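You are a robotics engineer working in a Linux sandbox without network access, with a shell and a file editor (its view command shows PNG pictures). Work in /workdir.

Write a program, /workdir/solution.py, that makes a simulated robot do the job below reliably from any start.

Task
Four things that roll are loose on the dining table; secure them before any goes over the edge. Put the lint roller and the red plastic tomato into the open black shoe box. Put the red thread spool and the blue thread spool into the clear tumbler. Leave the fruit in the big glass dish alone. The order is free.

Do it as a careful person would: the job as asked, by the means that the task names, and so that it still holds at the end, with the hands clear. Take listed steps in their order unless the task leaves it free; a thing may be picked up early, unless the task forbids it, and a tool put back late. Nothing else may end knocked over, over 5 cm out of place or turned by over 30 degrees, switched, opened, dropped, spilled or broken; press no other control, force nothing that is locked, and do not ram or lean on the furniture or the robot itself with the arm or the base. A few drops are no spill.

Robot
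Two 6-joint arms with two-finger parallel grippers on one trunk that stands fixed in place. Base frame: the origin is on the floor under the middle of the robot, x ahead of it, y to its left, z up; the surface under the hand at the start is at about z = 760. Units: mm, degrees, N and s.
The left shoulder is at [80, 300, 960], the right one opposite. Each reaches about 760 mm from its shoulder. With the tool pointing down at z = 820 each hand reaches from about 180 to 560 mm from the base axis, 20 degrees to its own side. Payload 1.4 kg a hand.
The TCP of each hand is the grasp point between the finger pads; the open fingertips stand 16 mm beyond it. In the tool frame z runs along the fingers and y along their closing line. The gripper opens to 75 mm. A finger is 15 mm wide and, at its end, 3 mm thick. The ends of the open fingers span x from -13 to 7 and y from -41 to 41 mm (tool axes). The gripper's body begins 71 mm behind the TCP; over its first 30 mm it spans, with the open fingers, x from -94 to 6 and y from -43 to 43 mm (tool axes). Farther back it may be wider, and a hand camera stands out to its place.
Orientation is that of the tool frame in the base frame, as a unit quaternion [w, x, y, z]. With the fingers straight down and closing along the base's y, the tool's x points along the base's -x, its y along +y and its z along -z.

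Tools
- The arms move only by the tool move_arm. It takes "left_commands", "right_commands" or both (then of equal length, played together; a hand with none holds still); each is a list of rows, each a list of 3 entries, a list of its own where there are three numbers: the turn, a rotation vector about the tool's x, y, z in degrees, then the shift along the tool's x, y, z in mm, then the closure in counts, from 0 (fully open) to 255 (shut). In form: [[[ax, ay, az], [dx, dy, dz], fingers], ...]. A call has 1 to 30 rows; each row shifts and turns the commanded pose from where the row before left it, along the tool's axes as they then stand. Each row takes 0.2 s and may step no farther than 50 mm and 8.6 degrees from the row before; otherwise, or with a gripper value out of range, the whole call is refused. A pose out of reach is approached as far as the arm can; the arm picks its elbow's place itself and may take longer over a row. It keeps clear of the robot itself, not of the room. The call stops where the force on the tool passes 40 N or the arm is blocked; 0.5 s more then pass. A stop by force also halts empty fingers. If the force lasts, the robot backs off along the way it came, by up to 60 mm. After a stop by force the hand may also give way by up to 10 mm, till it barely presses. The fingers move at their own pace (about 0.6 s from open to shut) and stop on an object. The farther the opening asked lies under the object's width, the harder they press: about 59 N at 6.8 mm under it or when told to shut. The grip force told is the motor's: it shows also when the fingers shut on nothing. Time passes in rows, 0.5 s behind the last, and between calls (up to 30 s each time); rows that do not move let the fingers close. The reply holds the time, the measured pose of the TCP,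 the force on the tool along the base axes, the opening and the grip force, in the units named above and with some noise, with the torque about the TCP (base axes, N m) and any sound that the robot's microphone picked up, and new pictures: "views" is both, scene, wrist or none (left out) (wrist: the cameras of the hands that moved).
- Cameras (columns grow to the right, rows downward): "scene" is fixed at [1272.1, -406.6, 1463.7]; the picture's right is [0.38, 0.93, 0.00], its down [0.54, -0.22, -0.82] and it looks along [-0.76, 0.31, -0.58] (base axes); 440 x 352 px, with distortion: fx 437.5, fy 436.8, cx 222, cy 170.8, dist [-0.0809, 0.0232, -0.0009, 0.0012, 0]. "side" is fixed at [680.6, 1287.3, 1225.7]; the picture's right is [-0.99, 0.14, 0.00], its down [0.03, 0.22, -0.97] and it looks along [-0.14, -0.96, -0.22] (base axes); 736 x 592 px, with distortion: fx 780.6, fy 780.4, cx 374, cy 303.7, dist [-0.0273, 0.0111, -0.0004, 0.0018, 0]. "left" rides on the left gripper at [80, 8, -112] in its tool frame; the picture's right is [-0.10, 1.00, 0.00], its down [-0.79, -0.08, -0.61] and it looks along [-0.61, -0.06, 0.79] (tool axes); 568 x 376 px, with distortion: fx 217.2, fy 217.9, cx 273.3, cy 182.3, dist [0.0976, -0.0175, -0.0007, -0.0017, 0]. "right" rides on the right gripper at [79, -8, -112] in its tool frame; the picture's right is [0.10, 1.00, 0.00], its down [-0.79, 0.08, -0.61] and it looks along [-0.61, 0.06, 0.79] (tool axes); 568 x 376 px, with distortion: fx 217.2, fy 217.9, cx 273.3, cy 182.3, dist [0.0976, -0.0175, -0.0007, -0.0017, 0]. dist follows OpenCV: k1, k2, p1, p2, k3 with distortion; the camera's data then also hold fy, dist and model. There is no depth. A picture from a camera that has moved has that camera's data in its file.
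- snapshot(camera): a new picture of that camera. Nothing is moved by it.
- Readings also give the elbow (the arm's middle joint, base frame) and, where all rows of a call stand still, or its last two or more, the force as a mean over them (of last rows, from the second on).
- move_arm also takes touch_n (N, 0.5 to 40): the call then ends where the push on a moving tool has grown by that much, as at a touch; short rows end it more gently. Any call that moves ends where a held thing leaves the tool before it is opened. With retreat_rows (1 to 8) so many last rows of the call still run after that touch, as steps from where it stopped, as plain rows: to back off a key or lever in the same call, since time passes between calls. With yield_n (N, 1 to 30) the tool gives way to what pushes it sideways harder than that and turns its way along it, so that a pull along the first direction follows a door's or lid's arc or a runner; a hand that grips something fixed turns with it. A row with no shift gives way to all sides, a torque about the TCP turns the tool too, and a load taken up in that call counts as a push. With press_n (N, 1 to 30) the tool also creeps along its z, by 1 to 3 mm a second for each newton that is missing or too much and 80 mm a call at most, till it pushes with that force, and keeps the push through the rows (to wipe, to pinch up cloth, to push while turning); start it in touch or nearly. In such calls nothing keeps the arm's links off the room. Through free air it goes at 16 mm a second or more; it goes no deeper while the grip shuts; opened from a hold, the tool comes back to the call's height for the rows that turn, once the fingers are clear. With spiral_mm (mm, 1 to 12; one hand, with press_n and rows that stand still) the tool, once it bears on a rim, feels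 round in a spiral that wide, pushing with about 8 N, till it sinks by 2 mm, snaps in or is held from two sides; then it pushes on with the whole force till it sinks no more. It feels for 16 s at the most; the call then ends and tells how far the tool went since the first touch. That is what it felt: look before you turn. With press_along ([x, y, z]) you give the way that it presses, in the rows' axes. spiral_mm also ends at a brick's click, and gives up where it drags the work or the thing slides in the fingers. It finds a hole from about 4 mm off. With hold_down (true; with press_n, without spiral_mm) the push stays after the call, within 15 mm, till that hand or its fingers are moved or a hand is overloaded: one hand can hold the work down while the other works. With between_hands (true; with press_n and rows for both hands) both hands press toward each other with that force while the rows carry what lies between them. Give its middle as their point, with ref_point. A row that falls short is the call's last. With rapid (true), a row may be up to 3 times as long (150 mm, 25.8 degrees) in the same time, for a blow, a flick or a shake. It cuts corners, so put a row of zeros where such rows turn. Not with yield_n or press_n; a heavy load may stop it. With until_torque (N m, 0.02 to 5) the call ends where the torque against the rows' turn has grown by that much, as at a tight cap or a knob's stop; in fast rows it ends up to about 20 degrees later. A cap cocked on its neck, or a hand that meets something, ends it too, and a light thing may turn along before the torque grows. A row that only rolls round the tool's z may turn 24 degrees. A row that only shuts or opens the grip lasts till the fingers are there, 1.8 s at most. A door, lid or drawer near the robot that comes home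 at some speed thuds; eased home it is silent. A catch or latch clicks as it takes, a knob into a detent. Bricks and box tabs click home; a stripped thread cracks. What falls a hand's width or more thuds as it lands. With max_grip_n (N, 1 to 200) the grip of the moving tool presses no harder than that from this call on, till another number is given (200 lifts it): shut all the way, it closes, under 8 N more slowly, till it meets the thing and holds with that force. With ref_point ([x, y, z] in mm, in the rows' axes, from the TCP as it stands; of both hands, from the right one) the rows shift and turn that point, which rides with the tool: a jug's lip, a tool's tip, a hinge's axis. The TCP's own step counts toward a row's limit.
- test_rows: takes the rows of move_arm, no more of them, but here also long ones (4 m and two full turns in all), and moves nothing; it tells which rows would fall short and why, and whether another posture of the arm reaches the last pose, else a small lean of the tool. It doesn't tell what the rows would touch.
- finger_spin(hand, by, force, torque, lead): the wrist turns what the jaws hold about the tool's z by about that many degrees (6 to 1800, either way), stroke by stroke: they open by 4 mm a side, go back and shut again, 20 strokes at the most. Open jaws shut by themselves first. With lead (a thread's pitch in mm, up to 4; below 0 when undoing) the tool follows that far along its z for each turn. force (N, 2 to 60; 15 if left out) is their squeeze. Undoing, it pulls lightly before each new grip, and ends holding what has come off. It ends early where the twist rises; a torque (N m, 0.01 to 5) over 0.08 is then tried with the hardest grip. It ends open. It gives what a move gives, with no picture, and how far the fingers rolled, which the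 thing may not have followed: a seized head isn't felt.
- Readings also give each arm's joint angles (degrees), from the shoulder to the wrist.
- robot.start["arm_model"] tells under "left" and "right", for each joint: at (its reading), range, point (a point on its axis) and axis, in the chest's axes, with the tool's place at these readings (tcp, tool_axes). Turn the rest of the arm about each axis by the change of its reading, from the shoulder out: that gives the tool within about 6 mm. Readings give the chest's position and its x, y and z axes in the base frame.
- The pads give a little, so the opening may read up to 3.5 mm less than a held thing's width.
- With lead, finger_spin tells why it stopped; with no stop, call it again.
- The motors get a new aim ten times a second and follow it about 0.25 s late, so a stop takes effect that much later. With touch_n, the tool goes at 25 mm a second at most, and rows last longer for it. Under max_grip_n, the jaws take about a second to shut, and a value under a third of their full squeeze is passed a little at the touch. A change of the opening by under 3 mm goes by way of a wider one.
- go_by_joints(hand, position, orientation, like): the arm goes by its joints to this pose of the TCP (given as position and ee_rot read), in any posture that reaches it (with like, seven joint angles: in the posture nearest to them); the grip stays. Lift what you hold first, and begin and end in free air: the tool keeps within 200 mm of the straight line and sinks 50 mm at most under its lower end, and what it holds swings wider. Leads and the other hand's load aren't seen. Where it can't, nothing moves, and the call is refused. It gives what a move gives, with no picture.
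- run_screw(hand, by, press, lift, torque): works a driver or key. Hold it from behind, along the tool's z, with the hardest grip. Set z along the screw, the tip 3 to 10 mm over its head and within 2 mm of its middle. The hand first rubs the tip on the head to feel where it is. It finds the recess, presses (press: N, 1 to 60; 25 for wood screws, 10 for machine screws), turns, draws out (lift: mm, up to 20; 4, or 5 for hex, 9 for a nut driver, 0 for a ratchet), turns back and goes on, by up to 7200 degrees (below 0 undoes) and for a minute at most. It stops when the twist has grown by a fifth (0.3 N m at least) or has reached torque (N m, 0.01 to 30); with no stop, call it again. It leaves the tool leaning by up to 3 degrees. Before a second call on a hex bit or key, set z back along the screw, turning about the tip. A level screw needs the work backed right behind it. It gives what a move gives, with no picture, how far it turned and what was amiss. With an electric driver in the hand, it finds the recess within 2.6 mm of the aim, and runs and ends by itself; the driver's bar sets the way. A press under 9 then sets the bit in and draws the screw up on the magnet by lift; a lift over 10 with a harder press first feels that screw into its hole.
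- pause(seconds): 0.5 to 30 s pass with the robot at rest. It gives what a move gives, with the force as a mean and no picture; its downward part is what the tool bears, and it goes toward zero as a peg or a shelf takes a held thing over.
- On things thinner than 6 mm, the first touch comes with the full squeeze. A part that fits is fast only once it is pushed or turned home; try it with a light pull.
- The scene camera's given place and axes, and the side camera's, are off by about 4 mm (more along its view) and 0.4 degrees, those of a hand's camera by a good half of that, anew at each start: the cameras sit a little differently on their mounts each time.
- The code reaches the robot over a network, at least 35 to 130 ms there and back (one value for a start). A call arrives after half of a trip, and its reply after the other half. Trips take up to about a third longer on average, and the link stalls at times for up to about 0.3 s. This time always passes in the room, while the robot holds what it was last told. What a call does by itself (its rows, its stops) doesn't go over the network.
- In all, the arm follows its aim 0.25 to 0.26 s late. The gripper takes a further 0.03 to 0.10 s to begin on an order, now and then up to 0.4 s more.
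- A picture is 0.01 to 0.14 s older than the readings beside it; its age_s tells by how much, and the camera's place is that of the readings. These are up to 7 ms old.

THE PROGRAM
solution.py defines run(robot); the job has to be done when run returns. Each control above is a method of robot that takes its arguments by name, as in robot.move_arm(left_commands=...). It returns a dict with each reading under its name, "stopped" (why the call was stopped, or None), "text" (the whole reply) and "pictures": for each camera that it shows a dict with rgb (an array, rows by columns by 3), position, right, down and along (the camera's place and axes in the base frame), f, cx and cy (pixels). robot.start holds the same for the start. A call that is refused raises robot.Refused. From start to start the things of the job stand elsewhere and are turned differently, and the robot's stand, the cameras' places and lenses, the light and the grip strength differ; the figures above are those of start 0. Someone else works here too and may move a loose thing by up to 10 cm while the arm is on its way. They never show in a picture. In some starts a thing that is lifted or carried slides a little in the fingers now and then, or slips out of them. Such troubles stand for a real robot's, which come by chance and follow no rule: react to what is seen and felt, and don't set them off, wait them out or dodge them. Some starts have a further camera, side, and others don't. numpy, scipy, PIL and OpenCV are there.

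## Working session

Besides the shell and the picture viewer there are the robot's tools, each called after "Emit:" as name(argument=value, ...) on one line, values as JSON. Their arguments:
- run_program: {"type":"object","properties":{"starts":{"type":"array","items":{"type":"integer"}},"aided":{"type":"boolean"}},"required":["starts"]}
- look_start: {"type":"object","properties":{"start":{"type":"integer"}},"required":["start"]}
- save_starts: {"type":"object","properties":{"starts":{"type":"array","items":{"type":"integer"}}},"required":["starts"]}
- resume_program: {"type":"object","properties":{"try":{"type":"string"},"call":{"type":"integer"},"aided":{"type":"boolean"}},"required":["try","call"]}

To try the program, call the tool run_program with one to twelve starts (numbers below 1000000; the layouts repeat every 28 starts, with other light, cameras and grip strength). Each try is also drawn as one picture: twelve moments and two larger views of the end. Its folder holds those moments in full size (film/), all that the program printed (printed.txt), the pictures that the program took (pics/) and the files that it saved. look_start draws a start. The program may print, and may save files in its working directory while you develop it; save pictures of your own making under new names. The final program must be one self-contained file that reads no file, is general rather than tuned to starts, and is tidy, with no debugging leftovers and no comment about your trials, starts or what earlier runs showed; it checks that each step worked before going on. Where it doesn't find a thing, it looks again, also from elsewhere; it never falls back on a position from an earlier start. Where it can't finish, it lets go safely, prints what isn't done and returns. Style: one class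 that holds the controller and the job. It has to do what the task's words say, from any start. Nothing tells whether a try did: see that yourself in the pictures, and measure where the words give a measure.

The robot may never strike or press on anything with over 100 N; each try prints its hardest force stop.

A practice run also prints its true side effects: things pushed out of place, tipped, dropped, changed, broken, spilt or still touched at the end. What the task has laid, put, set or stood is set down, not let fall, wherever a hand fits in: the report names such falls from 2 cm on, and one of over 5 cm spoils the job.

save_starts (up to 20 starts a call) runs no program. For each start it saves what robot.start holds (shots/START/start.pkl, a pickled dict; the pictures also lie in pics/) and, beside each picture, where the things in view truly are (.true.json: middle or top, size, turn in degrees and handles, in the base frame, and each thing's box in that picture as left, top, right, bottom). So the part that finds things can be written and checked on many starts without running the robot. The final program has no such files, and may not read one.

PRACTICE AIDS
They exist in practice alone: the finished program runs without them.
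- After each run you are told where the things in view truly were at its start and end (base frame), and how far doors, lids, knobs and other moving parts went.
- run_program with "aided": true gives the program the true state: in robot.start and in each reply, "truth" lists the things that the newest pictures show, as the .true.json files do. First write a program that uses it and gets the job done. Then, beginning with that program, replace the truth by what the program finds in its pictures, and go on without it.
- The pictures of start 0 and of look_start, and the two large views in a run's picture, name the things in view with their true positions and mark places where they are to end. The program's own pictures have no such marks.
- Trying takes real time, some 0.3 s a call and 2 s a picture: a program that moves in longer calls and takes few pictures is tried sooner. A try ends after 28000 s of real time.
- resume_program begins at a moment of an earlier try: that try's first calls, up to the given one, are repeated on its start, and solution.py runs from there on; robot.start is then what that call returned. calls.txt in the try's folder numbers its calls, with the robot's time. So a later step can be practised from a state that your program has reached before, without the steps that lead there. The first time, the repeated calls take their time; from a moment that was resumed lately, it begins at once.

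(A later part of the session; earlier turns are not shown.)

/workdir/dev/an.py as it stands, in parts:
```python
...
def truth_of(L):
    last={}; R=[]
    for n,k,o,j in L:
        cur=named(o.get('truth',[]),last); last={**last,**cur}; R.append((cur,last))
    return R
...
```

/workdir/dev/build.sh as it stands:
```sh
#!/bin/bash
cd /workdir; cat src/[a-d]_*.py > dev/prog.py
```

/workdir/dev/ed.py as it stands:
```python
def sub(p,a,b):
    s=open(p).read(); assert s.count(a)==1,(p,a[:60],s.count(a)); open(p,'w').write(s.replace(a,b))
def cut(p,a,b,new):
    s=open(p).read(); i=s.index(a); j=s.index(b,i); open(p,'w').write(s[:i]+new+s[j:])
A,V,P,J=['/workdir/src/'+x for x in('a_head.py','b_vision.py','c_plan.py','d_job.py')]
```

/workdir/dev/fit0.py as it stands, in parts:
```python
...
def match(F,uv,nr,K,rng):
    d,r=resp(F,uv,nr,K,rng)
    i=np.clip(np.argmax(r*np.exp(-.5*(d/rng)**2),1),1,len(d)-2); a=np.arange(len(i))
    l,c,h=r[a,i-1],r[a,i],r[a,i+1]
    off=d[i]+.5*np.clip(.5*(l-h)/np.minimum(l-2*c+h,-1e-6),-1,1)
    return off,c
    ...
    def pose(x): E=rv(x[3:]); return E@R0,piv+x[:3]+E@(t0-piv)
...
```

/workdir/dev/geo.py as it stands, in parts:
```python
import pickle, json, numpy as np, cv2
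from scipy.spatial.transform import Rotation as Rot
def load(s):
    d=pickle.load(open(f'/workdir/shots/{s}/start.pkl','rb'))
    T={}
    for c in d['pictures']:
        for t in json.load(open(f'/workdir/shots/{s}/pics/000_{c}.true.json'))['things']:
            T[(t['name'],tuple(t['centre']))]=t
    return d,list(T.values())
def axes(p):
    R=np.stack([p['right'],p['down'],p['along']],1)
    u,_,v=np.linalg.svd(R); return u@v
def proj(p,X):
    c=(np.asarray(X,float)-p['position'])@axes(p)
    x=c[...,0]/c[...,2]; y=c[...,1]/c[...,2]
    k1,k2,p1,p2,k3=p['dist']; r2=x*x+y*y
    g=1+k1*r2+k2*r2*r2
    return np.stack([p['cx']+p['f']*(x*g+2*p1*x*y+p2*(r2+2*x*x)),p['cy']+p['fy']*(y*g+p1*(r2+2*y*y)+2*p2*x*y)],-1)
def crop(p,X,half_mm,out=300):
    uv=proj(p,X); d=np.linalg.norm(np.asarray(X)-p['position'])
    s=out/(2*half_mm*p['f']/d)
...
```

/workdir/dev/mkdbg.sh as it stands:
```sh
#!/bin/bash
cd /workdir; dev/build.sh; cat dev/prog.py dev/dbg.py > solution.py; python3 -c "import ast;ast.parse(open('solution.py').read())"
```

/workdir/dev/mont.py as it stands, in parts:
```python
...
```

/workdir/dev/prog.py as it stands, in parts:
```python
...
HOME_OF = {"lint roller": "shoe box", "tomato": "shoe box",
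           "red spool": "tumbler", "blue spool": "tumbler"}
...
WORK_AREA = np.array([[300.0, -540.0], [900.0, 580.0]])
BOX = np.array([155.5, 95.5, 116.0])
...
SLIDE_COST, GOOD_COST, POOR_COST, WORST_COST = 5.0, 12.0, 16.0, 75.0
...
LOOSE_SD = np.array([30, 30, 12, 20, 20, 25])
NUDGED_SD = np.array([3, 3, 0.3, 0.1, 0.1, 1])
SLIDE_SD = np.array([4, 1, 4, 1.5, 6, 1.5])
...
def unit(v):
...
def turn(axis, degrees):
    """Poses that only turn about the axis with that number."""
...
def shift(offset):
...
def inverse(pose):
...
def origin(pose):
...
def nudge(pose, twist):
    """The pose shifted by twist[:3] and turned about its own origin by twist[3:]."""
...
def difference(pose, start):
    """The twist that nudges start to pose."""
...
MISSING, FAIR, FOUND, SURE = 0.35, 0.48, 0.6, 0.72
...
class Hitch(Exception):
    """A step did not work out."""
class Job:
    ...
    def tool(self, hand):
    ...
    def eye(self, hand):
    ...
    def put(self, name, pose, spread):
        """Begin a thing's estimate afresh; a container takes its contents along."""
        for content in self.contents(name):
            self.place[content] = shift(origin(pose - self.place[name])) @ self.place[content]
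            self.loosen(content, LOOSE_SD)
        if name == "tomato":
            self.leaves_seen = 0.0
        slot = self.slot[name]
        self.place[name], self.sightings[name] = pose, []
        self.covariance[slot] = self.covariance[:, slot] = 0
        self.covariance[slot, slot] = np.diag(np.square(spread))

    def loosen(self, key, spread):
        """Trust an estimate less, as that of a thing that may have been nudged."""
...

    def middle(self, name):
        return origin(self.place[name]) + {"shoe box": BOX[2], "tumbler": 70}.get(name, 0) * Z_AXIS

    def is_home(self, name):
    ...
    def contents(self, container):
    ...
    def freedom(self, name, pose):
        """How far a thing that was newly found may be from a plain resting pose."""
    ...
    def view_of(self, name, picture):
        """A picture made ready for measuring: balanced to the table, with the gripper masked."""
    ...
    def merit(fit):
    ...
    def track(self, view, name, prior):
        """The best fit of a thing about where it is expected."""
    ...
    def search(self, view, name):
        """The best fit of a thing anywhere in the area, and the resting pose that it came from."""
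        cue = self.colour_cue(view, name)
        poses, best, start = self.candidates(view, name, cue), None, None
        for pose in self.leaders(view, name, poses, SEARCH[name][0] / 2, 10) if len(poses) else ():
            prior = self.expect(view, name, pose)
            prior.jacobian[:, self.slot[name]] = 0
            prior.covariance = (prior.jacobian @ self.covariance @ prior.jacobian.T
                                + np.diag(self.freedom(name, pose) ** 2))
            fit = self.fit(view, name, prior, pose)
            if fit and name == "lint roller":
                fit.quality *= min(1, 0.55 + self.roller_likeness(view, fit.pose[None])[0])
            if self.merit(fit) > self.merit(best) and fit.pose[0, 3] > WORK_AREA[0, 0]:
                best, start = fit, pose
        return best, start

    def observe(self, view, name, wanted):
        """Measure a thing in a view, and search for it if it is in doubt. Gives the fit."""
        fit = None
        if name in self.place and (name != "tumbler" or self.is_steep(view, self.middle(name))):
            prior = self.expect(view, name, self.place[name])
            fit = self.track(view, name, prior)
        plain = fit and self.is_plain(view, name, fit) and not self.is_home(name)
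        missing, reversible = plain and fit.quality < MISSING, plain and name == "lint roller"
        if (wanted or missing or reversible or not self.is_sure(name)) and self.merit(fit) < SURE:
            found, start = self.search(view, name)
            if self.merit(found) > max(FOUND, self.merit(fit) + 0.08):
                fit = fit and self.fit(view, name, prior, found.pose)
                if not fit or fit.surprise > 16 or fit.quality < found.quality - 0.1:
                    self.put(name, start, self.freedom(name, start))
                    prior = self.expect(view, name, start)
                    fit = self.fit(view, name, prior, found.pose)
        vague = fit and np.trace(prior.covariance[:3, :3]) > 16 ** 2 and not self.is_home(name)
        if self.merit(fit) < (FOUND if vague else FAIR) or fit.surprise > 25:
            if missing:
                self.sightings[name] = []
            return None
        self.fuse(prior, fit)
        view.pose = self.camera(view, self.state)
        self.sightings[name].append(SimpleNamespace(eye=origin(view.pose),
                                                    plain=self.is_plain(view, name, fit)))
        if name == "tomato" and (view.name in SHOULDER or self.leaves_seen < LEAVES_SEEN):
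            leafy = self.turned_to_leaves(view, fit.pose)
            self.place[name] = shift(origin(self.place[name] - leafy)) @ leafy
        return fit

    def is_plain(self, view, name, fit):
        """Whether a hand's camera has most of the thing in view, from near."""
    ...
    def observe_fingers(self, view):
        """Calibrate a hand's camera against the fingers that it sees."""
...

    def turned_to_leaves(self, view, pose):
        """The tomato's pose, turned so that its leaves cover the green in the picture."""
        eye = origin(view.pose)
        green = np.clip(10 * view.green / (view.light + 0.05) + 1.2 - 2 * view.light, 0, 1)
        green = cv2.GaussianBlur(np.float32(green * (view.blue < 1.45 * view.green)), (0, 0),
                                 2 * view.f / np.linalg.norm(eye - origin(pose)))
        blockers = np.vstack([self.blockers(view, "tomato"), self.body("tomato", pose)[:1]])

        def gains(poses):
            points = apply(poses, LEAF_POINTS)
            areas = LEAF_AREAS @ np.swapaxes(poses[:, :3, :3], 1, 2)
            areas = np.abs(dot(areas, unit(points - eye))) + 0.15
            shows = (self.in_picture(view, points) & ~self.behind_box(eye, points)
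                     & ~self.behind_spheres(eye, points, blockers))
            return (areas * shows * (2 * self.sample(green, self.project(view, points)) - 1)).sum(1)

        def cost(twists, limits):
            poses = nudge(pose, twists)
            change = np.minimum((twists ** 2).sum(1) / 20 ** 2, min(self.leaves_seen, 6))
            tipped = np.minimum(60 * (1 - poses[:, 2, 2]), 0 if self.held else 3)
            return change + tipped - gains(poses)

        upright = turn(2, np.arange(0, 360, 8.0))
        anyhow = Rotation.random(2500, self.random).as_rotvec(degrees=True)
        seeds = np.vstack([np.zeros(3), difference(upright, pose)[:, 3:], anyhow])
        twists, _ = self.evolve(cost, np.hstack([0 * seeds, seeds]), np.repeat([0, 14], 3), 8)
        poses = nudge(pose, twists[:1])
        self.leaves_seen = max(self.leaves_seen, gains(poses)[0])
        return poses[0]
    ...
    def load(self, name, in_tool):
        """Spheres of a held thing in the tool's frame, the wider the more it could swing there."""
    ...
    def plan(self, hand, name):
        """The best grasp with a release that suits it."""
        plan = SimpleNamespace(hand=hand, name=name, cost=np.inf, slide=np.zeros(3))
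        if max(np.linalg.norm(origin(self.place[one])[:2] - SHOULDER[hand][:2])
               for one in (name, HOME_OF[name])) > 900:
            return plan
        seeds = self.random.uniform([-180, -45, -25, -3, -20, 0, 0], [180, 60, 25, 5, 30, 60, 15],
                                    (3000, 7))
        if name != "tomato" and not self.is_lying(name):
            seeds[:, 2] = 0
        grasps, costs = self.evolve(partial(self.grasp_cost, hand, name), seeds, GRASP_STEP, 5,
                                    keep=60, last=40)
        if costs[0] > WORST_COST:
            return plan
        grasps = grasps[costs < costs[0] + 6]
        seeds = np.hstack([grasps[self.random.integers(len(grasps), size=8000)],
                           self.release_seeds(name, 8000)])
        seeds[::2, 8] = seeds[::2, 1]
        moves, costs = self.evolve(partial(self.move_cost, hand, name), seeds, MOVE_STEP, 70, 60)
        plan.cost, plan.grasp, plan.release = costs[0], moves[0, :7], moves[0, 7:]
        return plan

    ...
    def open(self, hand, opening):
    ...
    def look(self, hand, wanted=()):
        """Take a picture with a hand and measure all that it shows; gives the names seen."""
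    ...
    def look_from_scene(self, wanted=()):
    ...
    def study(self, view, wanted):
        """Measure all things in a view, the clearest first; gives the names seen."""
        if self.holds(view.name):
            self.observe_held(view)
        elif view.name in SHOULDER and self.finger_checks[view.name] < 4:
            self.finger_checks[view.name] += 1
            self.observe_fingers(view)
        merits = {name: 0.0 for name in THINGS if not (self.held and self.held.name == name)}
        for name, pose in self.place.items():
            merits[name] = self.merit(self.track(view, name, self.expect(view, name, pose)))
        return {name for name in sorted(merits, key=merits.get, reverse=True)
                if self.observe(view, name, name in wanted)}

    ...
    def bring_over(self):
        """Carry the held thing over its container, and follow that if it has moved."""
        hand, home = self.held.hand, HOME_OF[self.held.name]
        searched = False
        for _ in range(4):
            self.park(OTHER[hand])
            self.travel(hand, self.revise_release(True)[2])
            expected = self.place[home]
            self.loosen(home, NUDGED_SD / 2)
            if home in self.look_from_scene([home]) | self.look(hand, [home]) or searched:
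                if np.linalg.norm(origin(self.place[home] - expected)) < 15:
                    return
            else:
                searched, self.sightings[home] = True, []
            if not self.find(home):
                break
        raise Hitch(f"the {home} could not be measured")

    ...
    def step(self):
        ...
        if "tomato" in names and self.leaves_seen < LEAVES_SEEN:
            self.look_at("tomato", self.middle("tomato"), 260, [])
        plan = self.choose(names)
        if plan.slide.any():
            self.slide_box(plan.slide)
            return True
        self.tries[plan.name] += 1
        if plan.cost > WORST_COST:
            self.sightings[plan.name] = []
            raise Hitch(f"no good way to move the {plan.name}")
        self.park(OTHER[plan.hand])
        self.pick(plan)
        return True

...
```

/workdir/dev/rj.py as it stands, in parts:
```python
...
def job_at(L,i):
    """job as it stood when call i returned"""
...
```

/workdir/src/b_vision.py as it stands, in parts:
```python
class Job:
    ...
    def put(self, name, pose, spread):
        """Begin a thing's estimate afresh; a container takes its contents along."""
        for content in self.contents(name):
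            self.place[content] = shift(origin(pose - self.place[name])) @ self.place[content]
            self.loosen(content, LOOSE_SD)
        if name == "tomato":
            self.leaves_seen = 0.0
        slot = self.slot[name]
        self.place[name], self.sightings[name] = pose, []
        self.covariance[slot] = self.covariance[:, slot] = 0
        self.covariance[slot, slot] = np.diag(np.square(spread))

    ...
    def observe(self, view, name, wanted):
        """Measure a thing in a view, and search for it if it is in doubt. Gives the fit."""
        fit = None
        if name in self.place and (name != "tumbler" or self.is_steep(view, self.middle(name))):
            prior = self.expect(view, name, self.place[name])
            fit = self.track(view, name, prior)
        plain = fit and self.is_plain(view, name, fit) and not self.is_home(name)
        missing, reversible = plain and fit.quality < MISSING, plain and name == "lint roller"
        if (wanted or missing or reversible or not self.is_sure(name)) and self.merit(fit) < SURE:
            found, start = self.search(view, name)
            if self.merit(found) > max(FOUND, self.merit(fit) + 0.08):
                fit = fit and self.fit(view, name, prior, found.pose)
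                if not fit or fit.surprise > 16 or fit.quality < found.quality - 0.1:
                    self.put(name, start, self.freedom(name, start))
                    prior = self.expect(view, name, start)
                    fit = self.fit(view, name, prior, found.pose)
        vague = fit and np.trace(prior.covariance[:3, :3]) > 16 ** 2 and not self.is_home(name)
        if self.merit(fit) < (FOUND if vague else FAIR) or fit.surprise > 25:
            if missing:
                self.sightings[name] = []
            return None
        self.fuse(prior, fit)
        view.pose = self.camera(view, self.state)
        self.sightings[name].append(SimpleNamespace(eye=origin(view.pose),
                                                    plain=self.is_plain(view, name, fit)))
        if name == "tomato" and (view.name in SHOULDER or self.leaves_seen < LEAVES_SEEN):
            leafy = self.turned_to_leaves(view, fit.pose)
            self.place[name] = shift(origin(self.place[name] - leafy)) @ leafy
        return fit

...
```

```bash
cd /workdir/dev; cat rj.py vt.py | head -60; python3 - <<'E'
import pickle
L=pickle.load(open('/workdir/runs/012_start54/log.pkl','rb'))
print(L[0][2]['truth'])
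E
grep -n "observe_held\|HITCH\|release\b\|\] pick" /workdir/runs/012_start54/events.txt | cut -c1-150 | head -60
```

```text
from an import *
def job_at(L,i):
    """job as it stood when call i returned"""
    job=Job(Fake(L[0][2])); j=L[i][3]
    k=i
    while 'left_position' not in L[k][2]: k-=1
    job.reading=L[k][2]
    if j:
        job.place=dict(j['place']); job.state=j['state'].copy(); job.covariance=j['cov'].astype(float); job.command=dict(j['command']); job.opening=dict(j['opening'])
        job.held=SimpleNamespace(**j['held']) if j['held'] else None
    return job
def rows_of(L,i):
    n,k,o,j=L[i]; h='left' if 'left_commands' in k else 'right'; P=[j['command'][h]]
    for r in k[h+'_commands'][::-1]:
        P.append(P[-1]@inverse(nudge(np.eye(4),np.array(r[1]+r[0],float))))
    return h,np.array(P[::-1])
if __name__=='__main__':
    L=pickle.load(open(f'/workdir/runs/{sys.argv[1]}/log.pkl','rb'))
    for i in eval(sys.argv[2]):
        job=job_at(L,i); h,P=rows_of(L,i); q=joints_for(h,P)+job.joint_error(h,job.state)
        sp=hand_spheres(job.opening[h])
        if job.held: sp=np.vstack([sp,job.load(job.held.name,job.held.pose)])
        C,Rr=job.arm_spheres(h,q,sp); g=job.gaps(C,Rr,job.obstacles(h),False)
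        print(i,h,'rows',len(P)-1,'t',L[i][2]['time_s'])
        for r in range(len(P)):
            k=g[r].argmin(); print('  ',origin(forward(h,q[r])[0]),q[r].round(),f'gap {g[r,k]:.0f} sphere',sp[k] if k<len(sp) else f'arm{k-len(sp)}','in box',apply(inverse(job.place['shoe box']),C[r,k][None])[0].round())
import sys,time; sys.path.insert(0,'/workdir/dev')
import pickle, json
from prog import *
import prog
from mont import mont
from geo import load
np.set_printoptions(suppress=True,linewidth=200,precision=1)
def truth_poses(T,old={}):
    out={};sp=[t for t in T if t['name']=='thread spool']
    for t in T:
        c=np.array(t['centre'],float)
        if t['name']=='shoe box': out['shoe box']=shift(c*[1,1,0]+[0,0,760])@turn(2,float(t['yaw']))
        if t['name']=='tumbler': out['tumbler']=shift(c*[1,1,0]+[0,0,760])
        if t['name']=='lint roller': out['lint roller']=shift(c)@turn(2,float(t['yaw']))@LYING
        if t['name']=='plastic tomato': out['tomato']=shift(c+[0,0,-4])@turn(2,float(t['yaw']))@shift(np.array([10,21,0.]))
    if len(sp)==2:
        for t,n in zip(sp,('red spool','blue spool')): out[n]=shift(np.array(t['centre'])+[0,0,.5])
    return out
class Fake:
    def __init__(s,start): s.start=start
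def draw(job,view,items,sc=1,im=None):
    im=cv2.resize(view.picture['rgb'][...,::-1].copy(),None,fx=sc,fy=sc,interpolation=cv2.INTER_CUBIC)
    for c in cv2.findContours(view.free,cv2.RETR_LIST,cv2.CHAIN_APPROX_SIMPLE)[0]: cv2.polylines(im,[(c*sc).astype(np.int32)],True,(255,128,0))
    for name,pose,col,txt in items:
        P,N,K,S,F=job.outline(view,name,pose[None]); uv=job.project(view,P[0,S[0]])
        for u in uv: cv2.circle(im,tuple(((u+.5)*sc*16-8).astype(int)),14,col,-1,cv2.LINE_AA,4)
        if txt and len(uv): cv2.putText(im,txt,tuple((uv.min(0)*sc-[0,3]).astype(int)),0,.4,col)
    return im
[{'name': 'thread spool', 'centre': [452.0, -203.0, 781.0], 'size': [28.0, 28.0, 43.0], 'yaw': 58.0, 'tilt': 0, 'foot_top_z': [760.0, 803.0]}, {'name': 'tumbler', 'centre': [645.0, -255.0, 806.0], 'size': [80.0, 78.0, 92.0], 'yaw': 91.0, 'tilt': 0, 'foot_top_z': [760.0, 852.0]}, {'name': 'thread spool', 'centre': [434.0, -354.0, 781.0], 'size': [28.0, 28.0, 43.0], 'yaw': 168.0, 'tilt': 0, 'foot_top_z': [760.0, 803.0]}, {'name': 'plastic tomato', 'centre': [511.0, 346.0, 796.0], 'size': [87.0, 113.0, 74.0], 'yaw': -97.0, 'tilt': 4, 'foot_top_z': [754.0, 839.0]}, {'name': 'shoe box', 'centre': [682.0, -34.0, 818.0], 'size': [311.0, 191.0, 116.0], 'yaw': -9.0, 'tilt': 0, 'foot_top_z': [760.0, 876.0]}, {'name': 'lint roller', 'centre': [447.0, 12.0, 785.0], 'size': [216.0, 40.0, 40.0], 'yaw': 90.0, 'tilt': 0, 'foot_top_z': [765.0, 805.0]}, {'name': 'roll of the lint roller', 'centre': [447.0, 63.0, 785.0], 'moves': 'turns', 'axis': [0.0, 1.0, 0.0], 'pivot': [447.0, 63.0, 785.0], 'now': 0.0, 'shut_open': [0.0, 360.0]}, {'name': 'remote control', 'centre': [510.0, -690.0, 769.0], 'size': [46.0, 175.0, 17.0], 'yaw': -10.0, 'tilt': 0, 'foot_top_z': [760.0, 777.0]}]
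79:[24] observe_held [-3.5 -0.5 10.2] [  -0.6    0.3 -100. ] 0.1s
82:[24] pick red spool err [ 0.   0.5 -0.5  1.1  0.6 -1.7] 2.9s
83:[24] revise_release True [-36.  44.  -7.  -1.  -3.  57.  36.  30.  -0.  -2.] gap 9 1.3s
91:[27] observe_held [-4.1  0.2 10.5] [  -0.     0.2 -100. ] 0.0s
94:[27] revise_release False [-36.  43.  -7.  -1.  -3.  56.  36.  31.  -0.  -2.] gap 9 0.5s
99:[30] observe_held [-4.1  0.5 10.7] [   0.1    0.2 -100. ] 0.0s
102:[30] revise_release False [-38.  43.  -8.  -1.  -3.  56.  36.  30.  -1.  -2.] gap 9 0.5s
106:[32] release red  r at [ 643.  -255.2  849.8] tilt 46
151:[54] observe_held [-3.6 -0.4 10.8] [ -7.8  -0.3 -99.7] 0.0s
154:[54] pick blue spool err [-0.1  0.3 -0.3  0.8  1.  -1.9] 2.6s
155:[54] revise_release True [48. 43.  6.  1.  4. 56. 14. 21. -0. -3.] gap 11 1.2s
163:[57] observe_held [-4.8  0.1 11.4] [ -5.5  -0.9 -99.8] 0.0s
169:[57] revise_release False [48. 42.  7.  1.  5. 56. 14. 20.  0. -3.] gap 10 0.5s
174:[60] observe_held [-5.5  0.5 12.2] [ -5.8  -1.5 -99.8] 0.0s
179:[60] revise_release False [47. 42.  6.  1.  6. 56. 13. 19. -0. -2.] gap 10 0.5s
182:[61] release blue r at [ 649.2 -248.8  850.2] tilt 51
215:[77] observe_held [-50.8   0.7  36.7] [ 79.7  -0.2 -60.4] 0.0s
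216:[77] pick lint roller err [-0.9 -0.1  0.5 -0.6  2.2  1.5] 2.1s
217:[77] revise_release True [  8.  24. -32.  21.  18.  -1.  36.  44.   5.  16.] gap 11 1.3s
225:[80] observe_held [-50.4  -1.   37.3] [ 80.   -0.2 -60. ] 0.0s
242:[85] revise_release True [  8.  24. -31.  21.  18.  -1.  36.  35.   5.  13.] gap 11 1.4s
250:[88] observe_held [-49.6  -1.2  50.3] [ 72.7   0.5 -68.6] 0.0s
267:[93] revise_release True [ -7.  35. -18. -14. -35.   6.  34.  13.   7.   4.] gap 10 1.4s
274:[96] observe_held [-51.2  -1.4  40.2] [ 74.    1.8 -67.3] 0.0s
277:[96] revise_release False [ -8.  34. -18. -23. -37.   7.  34.  10.   6.   4.] gap 9 0.5s
286:[103] observe_held [-51.2  -1.4  40.2] [ 74.    1.8 -67.3] 0.0s
287:[103] revise_release False [ -8.  34. -18. -23. -37.   7.  33.   9.   6.   4.] gap 9 0.5s
289:[104] settle HITCH the arm is held up
290:[104] deliver HITCH the arm is held up
292:[105] revise_release True [  4.  27. -30. -18. -25.  -0.  33.   5.   7.   1.] gap 11 1.4s
299:[108] observe_held [-67.3  -2.3  24.7] [ 84.8   0.6 -53. ] 0.0s
302:[108] revise_release False [  3.  23. -31. -19. -21.  20.  31.   4.   9.   4.] gap 10 0.5s
311:[116] observe_held [-67.3  -2.3  24.7] [ 84.8   0.6 -53. ] 0.0s
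313:[116] revise_release False [  3.  23. -31. -19. -19.  20.  32.   2.   9.   4.] gap 10 0.5s
315:[117] settle HITCH the arm is held up
316:[117] deliver HITCH the arm is held up
321:[120] release lint l at [450.6  -1.8 820. ] tilt -8
364:[144] observe_held [ 17.4  -0.3 -17.3] [-70.2   0.1  71.2] 0.1s
365:[144] pick lint roller err [-0.1  0.4 -0.8  1.4 -0.1 -1.9] 3.4s
366:[144] revise_release True [-8. 57. 27.  7. 25.  0. 58. -6.  7. 12.] gap 19 1.3s
374:[147] observe_held [ 15.8   0.4 -15.3] [-72.   -0.5  69.4] 0.1s
376:[147] revise_release False [-9. 56. 27.  8. 24.  0. 59. -5.  7. 12.] gap 18 0.5s
381:[150] observe_held [ 15.8   0.4 -15.3] [-72.   -0.5  69.4] 0.0s
383:[150] revise_release False [-9. 56. 27.  8. 24.  0. 58. -5.  7. 12.] gap 17 0.5s
386:[151] release lint r at [693.5 -12.  791.6] tilt 10
422:[171] observe_held [-4.1 -1.9  5. ] [-15.3  16.8 -97.4] 0.2s
423:[171] pick tomato err [-1.  -0.3  0.3 -0.3  2.1  1.4] 3.8s
424:[171] revise_release True [-11.  40. -18. -69. -41.  -0.  37.  36.  -0.  -5.] gap 10 1.2s
431:[174] observe_held [-4.2 -3.8  5.7] [-14.6  11.9 -98.2] 0.3s
435:[174] revise_release False [-12.  38. -19. -72. -40.   0.  37.  35.  -1.  -7.] gap 12 0.5s
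440:[177] observe_held [-4.2 -3.8  5.7] [-14.6  11.9 -98.2] 0.0s
441:[177] revise_release False [-12.  38. -18. -73. -40.   0.  37.  36.  -0.  -7.] gap 12 0.6s
445:[179] release toma l at [605.3 -61.9 811.1] tilt 52
```

```bash
cd /workdir/dev; cat > hs2.py <<'E'
from rj import *
def pitch(a): return np.degrees(np.arctan2(a[2],a[0]))
def wrap(a): return (a+90)%180-90
def one(d):
    L=pickle.load(open(d+'/log.pkl','rb')); s=''; first=None
    j0=job_at(L,1)
    for c in('scene','left','right'): j0.view_of(c,L[0][2]['pictures'][c])
    for i,(n,k,o,j) in enumerate(L[:-1]):
        if not(j and j['held'] and j['held']['name']=='lint roller'): first=None; continue
        t=[t for t in o.get('truth',[]) if t['name'].startswith('roll of')]
        if not o.get('pictures') or not t: continue
        c=list(o['pictures'])[0]; job=job_at(L,i); j2=job_at(L,i+1); job.white=j0.white; job.state=j2.state; job.place=j2.place; h=job.held.hand
        if not j2.held: continue
        T=job.tool(h); true=pitch(T[:3,:3].T@t[0]['axis'])
        if first is None:
            first=true; cam=origin(job.mount[h]); endon=np.degrees(np.arccos(unit(cam-origin(job.held.pose)-50*job.held.pose[:3,2])@job.held.pose[:3,2])); s+=f' [{h[0]} view{endon:.0f}]'
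        if c=='scene':
            held=job.held; view=job.view_of(c,o['pictures'][c]); pose=T@held.pose
            axes = difference(T @ nudge(np.eye(4), np.diag(SLIDE_SD*[1,1,1,1,2,1])) @ held.pose, pose)
            cov=axes.T@axes+np.diag([3,3,3,1,1,1])**2
            fit=job.track(view,'lint roller',SimpleNamespace(pose=pose,covariance=cov))
            fit0=job.fit(view,'lint roller',SimpleNamespace(pose=pose,covariance=np.diag([3,3,3,1,1,1])**2),pose)
            e0=wrap(pitch(held.pose[:3,2])-true)
            if fit: s+=f' S({e0:.0f}>{wrap(pitch(T[:3,:3].T@fit.pose[:3,2])-true):.0f} q{fit0.quality if fit0 else 0:.2f}>{fit.quality:.2f} sh{fit.share:.1f})'
            else: s+=f' S({e0:.0f} none)'
        elif c==h: s+=f' {wrap(pitch(j2.held.pose[:3,2])-true):.0f}/{wrap(true-first):.0f}'
    return d.split('/')[-1][4:]+s
if __name__=='__main__':
    from multiprocessing import Pool
    print('\n'.join(Pool(2).map(one,[d for a in sys.argv[1:] for d in sorted(glob.glob(f'/workdir/runs/{a}*'))],1)))
E
./build.sh; OMP_NUM_THREADS=1 python3 hs2.py 009 010 011 012
```

```text
start10 [r view39] 1/0 S(0>-0 q0.86>0.86 sh0.5) -1/1 -0/1
start17 [r view162] 1/0 S(-0>-0 q0.79>0.78 sh0.7) -1/1 -1/1
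start3 [l view153] -4/0 S(-5>-0 q0.82>0.86 sh0.6) -1/0 -1/0
start11 [l view68] 0/0 S(1>1 q0.88>0.89 sh0.6) 2/-0 2/-0
start14 [l view173] -3/0 S(-3>0 q0.89>0.88 sh0.5) -0/-0 1/-2
start15 [l view6] 6/0 S(6>-0 q0.37>0.85 sh0.8) 3/0 3/1
start16 [l view11] -0/0 S(-0>0 q0.84>0.87 sh0.9) -0/-0 -0/-0
start18 [l view57] -0/0 S(-0>1 q0.96>0.97 sh0.3) -2/0 -2/0
start19 [l view29] 1/0 S(1>0 q0.83>0.83 sh0.8) -0/-0 -1/1
start31 [l view145] 2/0 S(2>-1 q0.79>0.79 sh0.9) 1/0 1/1
start9 [r view135] 1/0 S(1>0 q0.82>0.82 sh0.9) 1/-0 1/-0
start20 [l view168] -2/0 S(-2>0 q0.82>0.82 sh0.6) -2/-0 -2/-0
start21 [l view161] -1/0 S(-1>-0 q0.90>0.91 sh0.7) -1/-0 -2/0
start22 [l view116] -1/0 S(4>0 q0.81>0.84 sh0.8) 6/-5 5/-5
start23 [l view100] -1/0 S(-1>0 q0.84>0.85 sh0.7) -1/-0 -1/0
start24 [l view117] -1/0 S(-3>-1 q0.88>0.89 sh0.8) -2/2 -2/2
start25 [r view18] 0/0 S(-0>0 q0.92>0.92 sh0.8) -1/1 -1/1
start26 [l view24] 1/0 S(-0>-1 q0.90>0.90 sh0.7) 0/2 0/2
start27 [l view116] -1/0 S(-3>-1 q0.83>0.82 sh0.8) -2/2 -2/2
start33 [l view23] -4/0 S(-4>-0 q0.89>0.91 sh0.8) -2/1 -1/0
start40 [l view141] 1/0 S(2>-1 q0.81>0.83 sh0.8) 1/-1 1/-1
start41 [l view110] -4/0 S(-6>0 q0.86>0.88 sh0.8) -6/1 -6/1
start49 [l view161] -1/0 S(-1>-0 q0.82>0.83 sh0.8) 0/-0 0/-0
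start51 [l view177] 0/0 S(2>-1 q0.83>0.88 sh0.5) 1/-2 1/-2
start52 [l view114] -0/0 S(-1>-1 q0.82>0.82 sh0.7) -1/0 -1/0
start54 [l view17] -0/0 S(-0>1 q0.87>0.87 sh0.7) -0/0 S(0>2 q0.88>0.89 sh0.7) S(8>1 q0.82>0.91 sh0.7) 1/-7 S(1>2 q0.90>0.91 sh0.7) S(13>0 q0.76>0.90 sh0.8) 14/-19 14/-19 S(16>1 q0.68>0.87 sh0.7) 27/-21 23/-18 [r view171] -2/0 S(-1>-0 q0.74>0.74 sh0.8) -0/-1 -1/-0
start55 [l view119] -0/0 S(0>0 q0.86>0.86 sh0.8) -1/-0 -1/-0
start59 [l view145] 2/0 S(2>-0 q0.82>0.86 sh0.6) -6/1 -6/0
start65 [l view43] 0/0 S(0>2 q0.74>0.76 sh0.6) -1/0 -1/0
start66 [r view36] 3/0 S(3>-2 q0.70>0.75 sh0.9) 3/0 1/2
start67 [l view68] 0/0 S(-1>0 q0.81>0.81 sh0.8) 2/0 2/0
start71 [l view21] -1/0 S(-2>2 q0.88>0.93 sh0.7) -0/0 -0/1
start73 [r view173] 2/0 S(2>-1 q0.81>0.85 sh0.4) 1/-0 1/0
start74 [l view58] 0/0 S(-0>-1 q0.82>0.82 sh0.9) -0/1 -1/1
```

```bash
cd /workdir/dev; cp -r ../src /tmp/src_v9; python3 - <<'E'
from ed import *
sub(V,'''            if self.merit(fit) > self.merit(best) and fit.pose[0, 3] > WORK_AREA[0, 0]:
''','''            if fit and name == "shoe box" and np.trace(fit.after[:2, :2]) > 12 ** 2:
                continue
            if self.merit(fit) > self.merit(best) and fit.pose[0, 3] > WORK_AREA[0, 0]:
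''')
sub(V,'''        plain = fit and self.is_plain(view, name, fit) and not self.is_home(name)
        missing, reversible = plain and fit.quality < MISSING, plain and name == "lint roller"
''','''        plain = fit and self.is_plain(view, name, fit)
        missing = plain and fit.quality < MISSING and not self.is_home(name)
        reversible = plain and name == "lint roller"
''')
sub(V,'''            self.loosen(content, LOOSE_SD)
''','''            self.loosen(content, self.freedom(content, self.place[content]) / 2)
            self.sightings[content] = []
''')
sub(V,'''    def turned_to_leaves(self, view, pose):
''','''    def observe_swing(self, view):
        """Measure from aside how far the held roller has swung between the pads."""
        held, tool = self.held, self.tool(self.held.hand)
        pose = tool @ held.pose
        swing = difference(tool @ turn(1, 12.0) @ held.pose, pose)
        covariance = np.outer(swing, swing) + np.diag([25.0, 25, 25, 3, 3, 3])
        fit = self.track(view, held.name, SimpleNamespace(pose=pose, covariance=covariance))
        if self.merit(fit) > FOUND:
            held.pose = turn(1, difference(inverse(tool) @ fit.pose, held.pose)[4]) @ held.pose

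    def turned_to_leaves(self, view, pose):
''')
sub(J,'''            self.observe_fingers(view)
''','''            self.observe_fingers(view)
        elif view.name == "scene" and self.held and self.held.name == "lint roller":
            self.observe_swing(view)
''')
sub(J,'''if home in self.look_from_scene([home]) | self.look(hand, [home]) or searched:''','''if home in self.look(hand, [home]) | self.look_from_scene([home]) or searched:''')
sub(P,'''        if costs[0] > WORST_COST:
            raise Hitch(f"no good way to set the {held.name} down")
''','''        if costs[0] > WORST_COST:
            self.doubt(self.contents(HOME_OF[held.name]))
            raise Hitch(f"no good way to set the {held.name} down")
''')
sub(J,'''            self.sightings[plan.name] = []
            raise Hitch(f"no good way''','''            self.doubt([plan.name, *self.contents(HOME_OF[plan.name])])
            raise Hitch(f"no good way''')
sub(V,'''    def middle(self, name):
''','''    def doubt(self, names):
        """Have these things looked for again."""
        for name in names:
            self.sightings[name] = []
            self.loosen(name, NUDGED_SD * [1, 1, 5, 10, 10, 3])

    def middle(self, name):
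''')
E
grep -n "roller\|HITCH" /workdir/runs/012_start66/events.txt | cut -c1-140 | sed -n 1,200p | awk 'NR>25 && NR<110'
```

```text
253:[74] plan left lint roller 199.3 [-76.  40.   8.  -0.  16.  55.  14.] [-57.  55.  13. -71.  49.  24.  50.  64.  16.  15.] 4.4s
254:[74] plan right lint roller 21.1 [159.  23.  -8.  -1.  16.  14.   2.] [  8.  42.  21. -40.  16.   0.  45.  84.  33.  38.] 3.6s
255:[74] plan right lint roller 20.5 [27. 23. -8. -1. 16. 59. 14.] [  7.  40.  27. -40.  24.   4.  45.  17.  19.  -6.] 3.3s
256:[74] plan right lint roller 31.3 [-90.   8.  10.  -4.   2.  63.  17.] [-10.  39.  31. -64.   9.   1.  47. -41.  26.  45.] 3.5s
270:[74] plan left lint roller 189.0 [13. 37. 10.  1. -8. 26. 11.] [ -73.   48.    8. -126.   62.   30.   48.   32.    5.  -27.] 4.0s
271:[74] plan right lint roller 41.3 [-163.  -30.   16.    1.  -21.   37.    7.] [-85.  12.  52.  10. -13.   4.   3.  41.   3.  10.] 3.4s
272:[74] plan right lint roller 78.7 [-53. -10.  18.   4.  -1.  -2.  17.] [108.  44. -53.  17.  -8.   0.  39.  28.  13. -14.] 3.3s
273:[74] plan right lint roller 125.1 [ -4.  -5.  13.   5. -33.   2.  -0.] [-27.  72.  55.  21.  -2.  -0.  41.  30.  15.  21.] 3.4s
274:[74] choose lint roller right 25 [-25.2  16.2   0. ] 76.7s
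279:[77] observe scene lint roller w0 q0.81 sh1.00 su0 ch[-0.9 -0.4 -1. ] at[521.4 -40.  785.2] 0.0s
289:[86] observe scene lint roller w0 q0.78 sh0.85 su1 ch[-1.6 -5.4 -7.3] at[520.8 -39.6 785.2] 0.0s
297:[88] observe right lint roller w0 q0.99 sh0.28 su1 ch[-0.6 -1.8  0.8] at[520.7 -39.6 785.2] 0.0s
299:[88] plan left lint roller 161.0 [-96.  41.  10.   1. -10.  -3.  -0.] [-50.  52.  31. -51.  63.  31.  40.  22.   3.  15.] 4.2s
300:[88] plan right lint roller 21.6 [88. 28. -8. -2.  6. -9.  4.] [ 39.  42. -26. -42. -20. -11.  48.  12.   7.  20.] 3.4s
301:[88] plan right lint roller 22.7 [131.  22.  -8.  -1.  -1.  40.   9.] [ 35.  43. -27. -40.  -5.   1.  50.  18.  10.  -9.] 3.6s
302:[88] plan right lint roller 21.3 [ 89.  23.  -6.  -1. -16.  62.  -9.] [  7.  42.  25. -40.   7.   2.  49.   8.  12.   5.] 3.9s
315:[88] plan left lint roller 189.7 [-9. 42.  9.  7. 21. 98. -5.] [   1.   69.  -18. -125.   13.    2.   63.   20.   13.  -33.] 3.8s
316:[88] plan right lint roller 54.6 [  7. -19.  16.   2.   6.  25.  11.] [-83.  15.  51.   9.  -2.  11.  24.  33.  12.  40.] 3.8s
317:[88] plan right lint roller 111.3 [-105.  -14.    1.    3.  -24.   37.    9.] [101.  58. -55.  16.  -7.   0.  35.  55.   6.  12.] 3.6s
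318:[88] plan right lint roller 85.0 [-18. -19.  19.   3. -14.  -1.   8.] [119.  23. -52.  12.  11.  10.  12.  24.  36. -37.] 3.7s
319:[88] choose lint roller right 21 [0. 0. 0.] 65.6s
322:[91] observe right lint roller w1 q0.86 sh0.79 su1 ch[-2.9  1.7  0.8] at[519.9 -39.6 785.3] 0.0s
327:[93] observe right lint roller w1 q0.81 sh1.00 su3 ch[ 0.5 -2.7  2.5] at[519.8 -40.9 785.5] 0.0s
331:[95] observe right lint roller w1 q0.80 sh0.98 su1 ch[-1.   2.1  0.4] at[519.  -40.  785.6] 0.0s
340:[104] pick lint roller err [-0.4 -0.1  0.6  0.   1.2 -1.4] 2.4s
367:[120] observe right lint roller w1 q0.81 sh0.31 su7 ch[13.8  1.6 -2.7] at[713.6 -15.4 785.4] 0.1s
398:[133] observe scene lint roller w0 q0.57 sh1.00 su6 ch[ -1.9 -47.   20.8] at[676.  -59.4 803.6] 0.1s
436:[152] observe left lint roller w0 q0.60 sh0.75 su7 ch[-1.  25.4 24.6] at[672.2 -32.6 826.5] 0.0s
438:[152] revise_release HITCH no good way to set the tomato down
439:[152] deliver HITCH no good way to set the tomato down
440:[152] revise_release HITCH no good way to set the tomato down
441:[152] deliver HITCH no good way to set the tomato down
586:[194] observe scene lint roller w0 q0.80 sh1.00 su13 ch[-84.6 -24.5   4.3] at[648.4 -75.5 830.3] 0.1s
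```

```bash
cd /workdir/dev; cat > qs.py <<'E'
from an import *
rows=[]
for d in [d for a in sys.argv[1:] for d in sorted(glob.glob(f'/workdir/runs/{a}*'))]:
    L=pickle.load(open(d+'/log.pkl','rb')); R=truth_of(L)
    for e in open(d+'/events.txt'):
        m=re.match(r'\[(\d+)\] observe (\w+) (lint roller|tomato) w\d q([\d.]+) sh([\d.]+) su(\d+) ch\[(.*?)\] at\[(.*?)\]',e)
        if not m: continue
        i=int(m[1]); t=R[i][0].get(m[3]) or R[i][1].get(m[3]); b=R[i][1].get('shoe box')
        if not t: continue
        p=np.array(m[8].split(),float); c=np.array(t['centre'],float)
        loc=(turn(2,-float(b['yaw']))[:3,:3]@(c-b['centre']))[:2]; ins=(np.abs(loc)<BOX[:2]).all()
        rows.append((m[3],ins,float(m[4]),float(m[5]),np.linalg.norm(p-c),m[2],d[-12:],i))
for n in('lint roller','tomato'):
  for ins in(False,True):
    r=[x for x in rows if x[0]==n and x[1]==ins]; lim=15 if n[0]=='l' else 40
    q=np.array([x[2] for x in r]); e=np.array([x[4] for x in r])
    print(n,ins,len(r),[(f'{a:.2f}',int(((q>=a)&(q<a+.05)).sum()),int(((q>=a)&(q<a+.05)&(e>lim)).sum())) for a in np.arange(.45,1,.05)])
    if ins: print('  ',[(x[6][-7:],x[7],x[5][0],x[2],x[3],round(x[4])) for x in r if x[4]>lim])
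E
OMP_NUM_THREADS=1 python3 qs.py 010 011 012
```

```text
lint roller False 656 [('0.45', 0, 0), ('0.50', 3, 2), ('0.55', 8, 3), ('0.60', 4, 1), ('0.65', 21, 3), ('0.70', 43, 3), ('0.75', 106, 1), ('0.80', 133, 10), ('0.85', 181, 3), ('0.90', 121, 1), ('0.95', 32, 0)]
lint roller True 168 [('0.45', 0, 0), ('0.50', 0, 0), ('0.55', 2, 2), ('0.60', 2, 1), ('0.65', 2, 1), ('0.70', 3, 1), ('0.75', 7, 1), ('0.80', 34, 4), ('0.85', 42, 0), ('0.90', 57, 2), ('0.95', 18, 1)]
   [('start31', 93, 's', 0.71, 0.48, 49), ('start31', 109, 's', 0.66, 0.44, 20), ('start24', 97, 'l', 0.94, 0.61, 20), ('start24', 113, 'l', 0.91, 0.51, 15), ('start24', 117, 'l', 0.81, 0.29, 16), ('start24', 122, 'l', 0.84, 0.95, 17), ('start40', 121, 'l', 0.97, 0.39, 15), ('start40', 122, 's', 0.75, 0.76, 15), ('start66', 120, 'r', 0.81, 0.31, 20), ('start66', 133, 's', 0.57, 1.0, 67), ('start66', 152, 'l', 0.6, 0.75, 55), ('start66', 194, 's', 0.8, 1.0, 102)]
tomato False 573 [('0.45', 0, 0), ('0.50', 3, 0), ('0.55', 7, 0), ('0.60', 9, 0), ('0.65', 13, 0), ('0.70', 45, 0), ('0.75', 77, 0), ('0.80', 110, 0), ('0.85', 108, 0), ('0.90', 153, 0), ('0.95', 50, 0)]
tomato True 64 [('0.45', 0, 0), ('0.50', 0, 0), ('0.55', 0, 0), ('0.60', 0, 0), ('0.65', 2, 0), ('0.70', 4, 0), ('0.75', 9, 0), ('0.80', 12, 0), ('0.85', 19, 0), ('0.90', 13, 0), ('0.95', 5, 0)]
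   []
```

```bash
cd /workdir/dev; python3 - <<'E'
from ed import *
cut(V,'''            self.place[content] = shift(origin(pose - self.place[name]))''','''        if name == "tomato":
            self.leaves_seen = 0.0''','''            moved = shift(origin(pose - self.place[name])) @ self.place[content]
            self.put(content, moved, self.freedom(content, self.place[content]) / 2)
''')
sub(V,'''            self.sightings[name] = []
            self.loosen(name, NUDGED_SD * [1, 1, 5, 10, 10, 3])
''','''            self.put(name, self.place[name], self.freedom(name, self.place[name]))
''')
sub(V,'''        if self.merit(fit) < (FOUND if vague else FAIR) or fit.surprise > 25:
''','''        faint = fit and name == "lint roller" and fit.quality < FOUND + 0.02
        if self.merit(fit) < (FOUND if vague else FAIR) or fit.surprise > 25 or faint:
''')
E
./mkdbg.sh; grep -n "def put" -A14 ../src/b_vision.py
```

```text
69:    def put(self, name, pose, spread):
70-        """Begin a thing's estimate afresh; a container takes its contents along."""
71-        for content in self.contents(name):
72-            moved = shift(origin(pose - self.place[name])) @ self.place[content]
73-            self.put(content, moved, self.freedom(content, self.place[content]) / 2)
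74-        if name == "tomato":
75-            self.leaves_seen = 0.0
76-        slot = self.slot[name]
77-        self.place[name], self.sightings[name] = pose, []
78-        self.covariance[slot] = self.covariance[:, slot] = 0
79-        self.covariance[slot, slot] = np.diag(np.square(spread))
80-
81-    def loosen(self, key, spread):
82-        """Trust an estimate less, as that of a thing that may have been nudged."""
83-        self.covariance[self.slot[key], self.slot[key]] += np.diag(np.square(spread))
```

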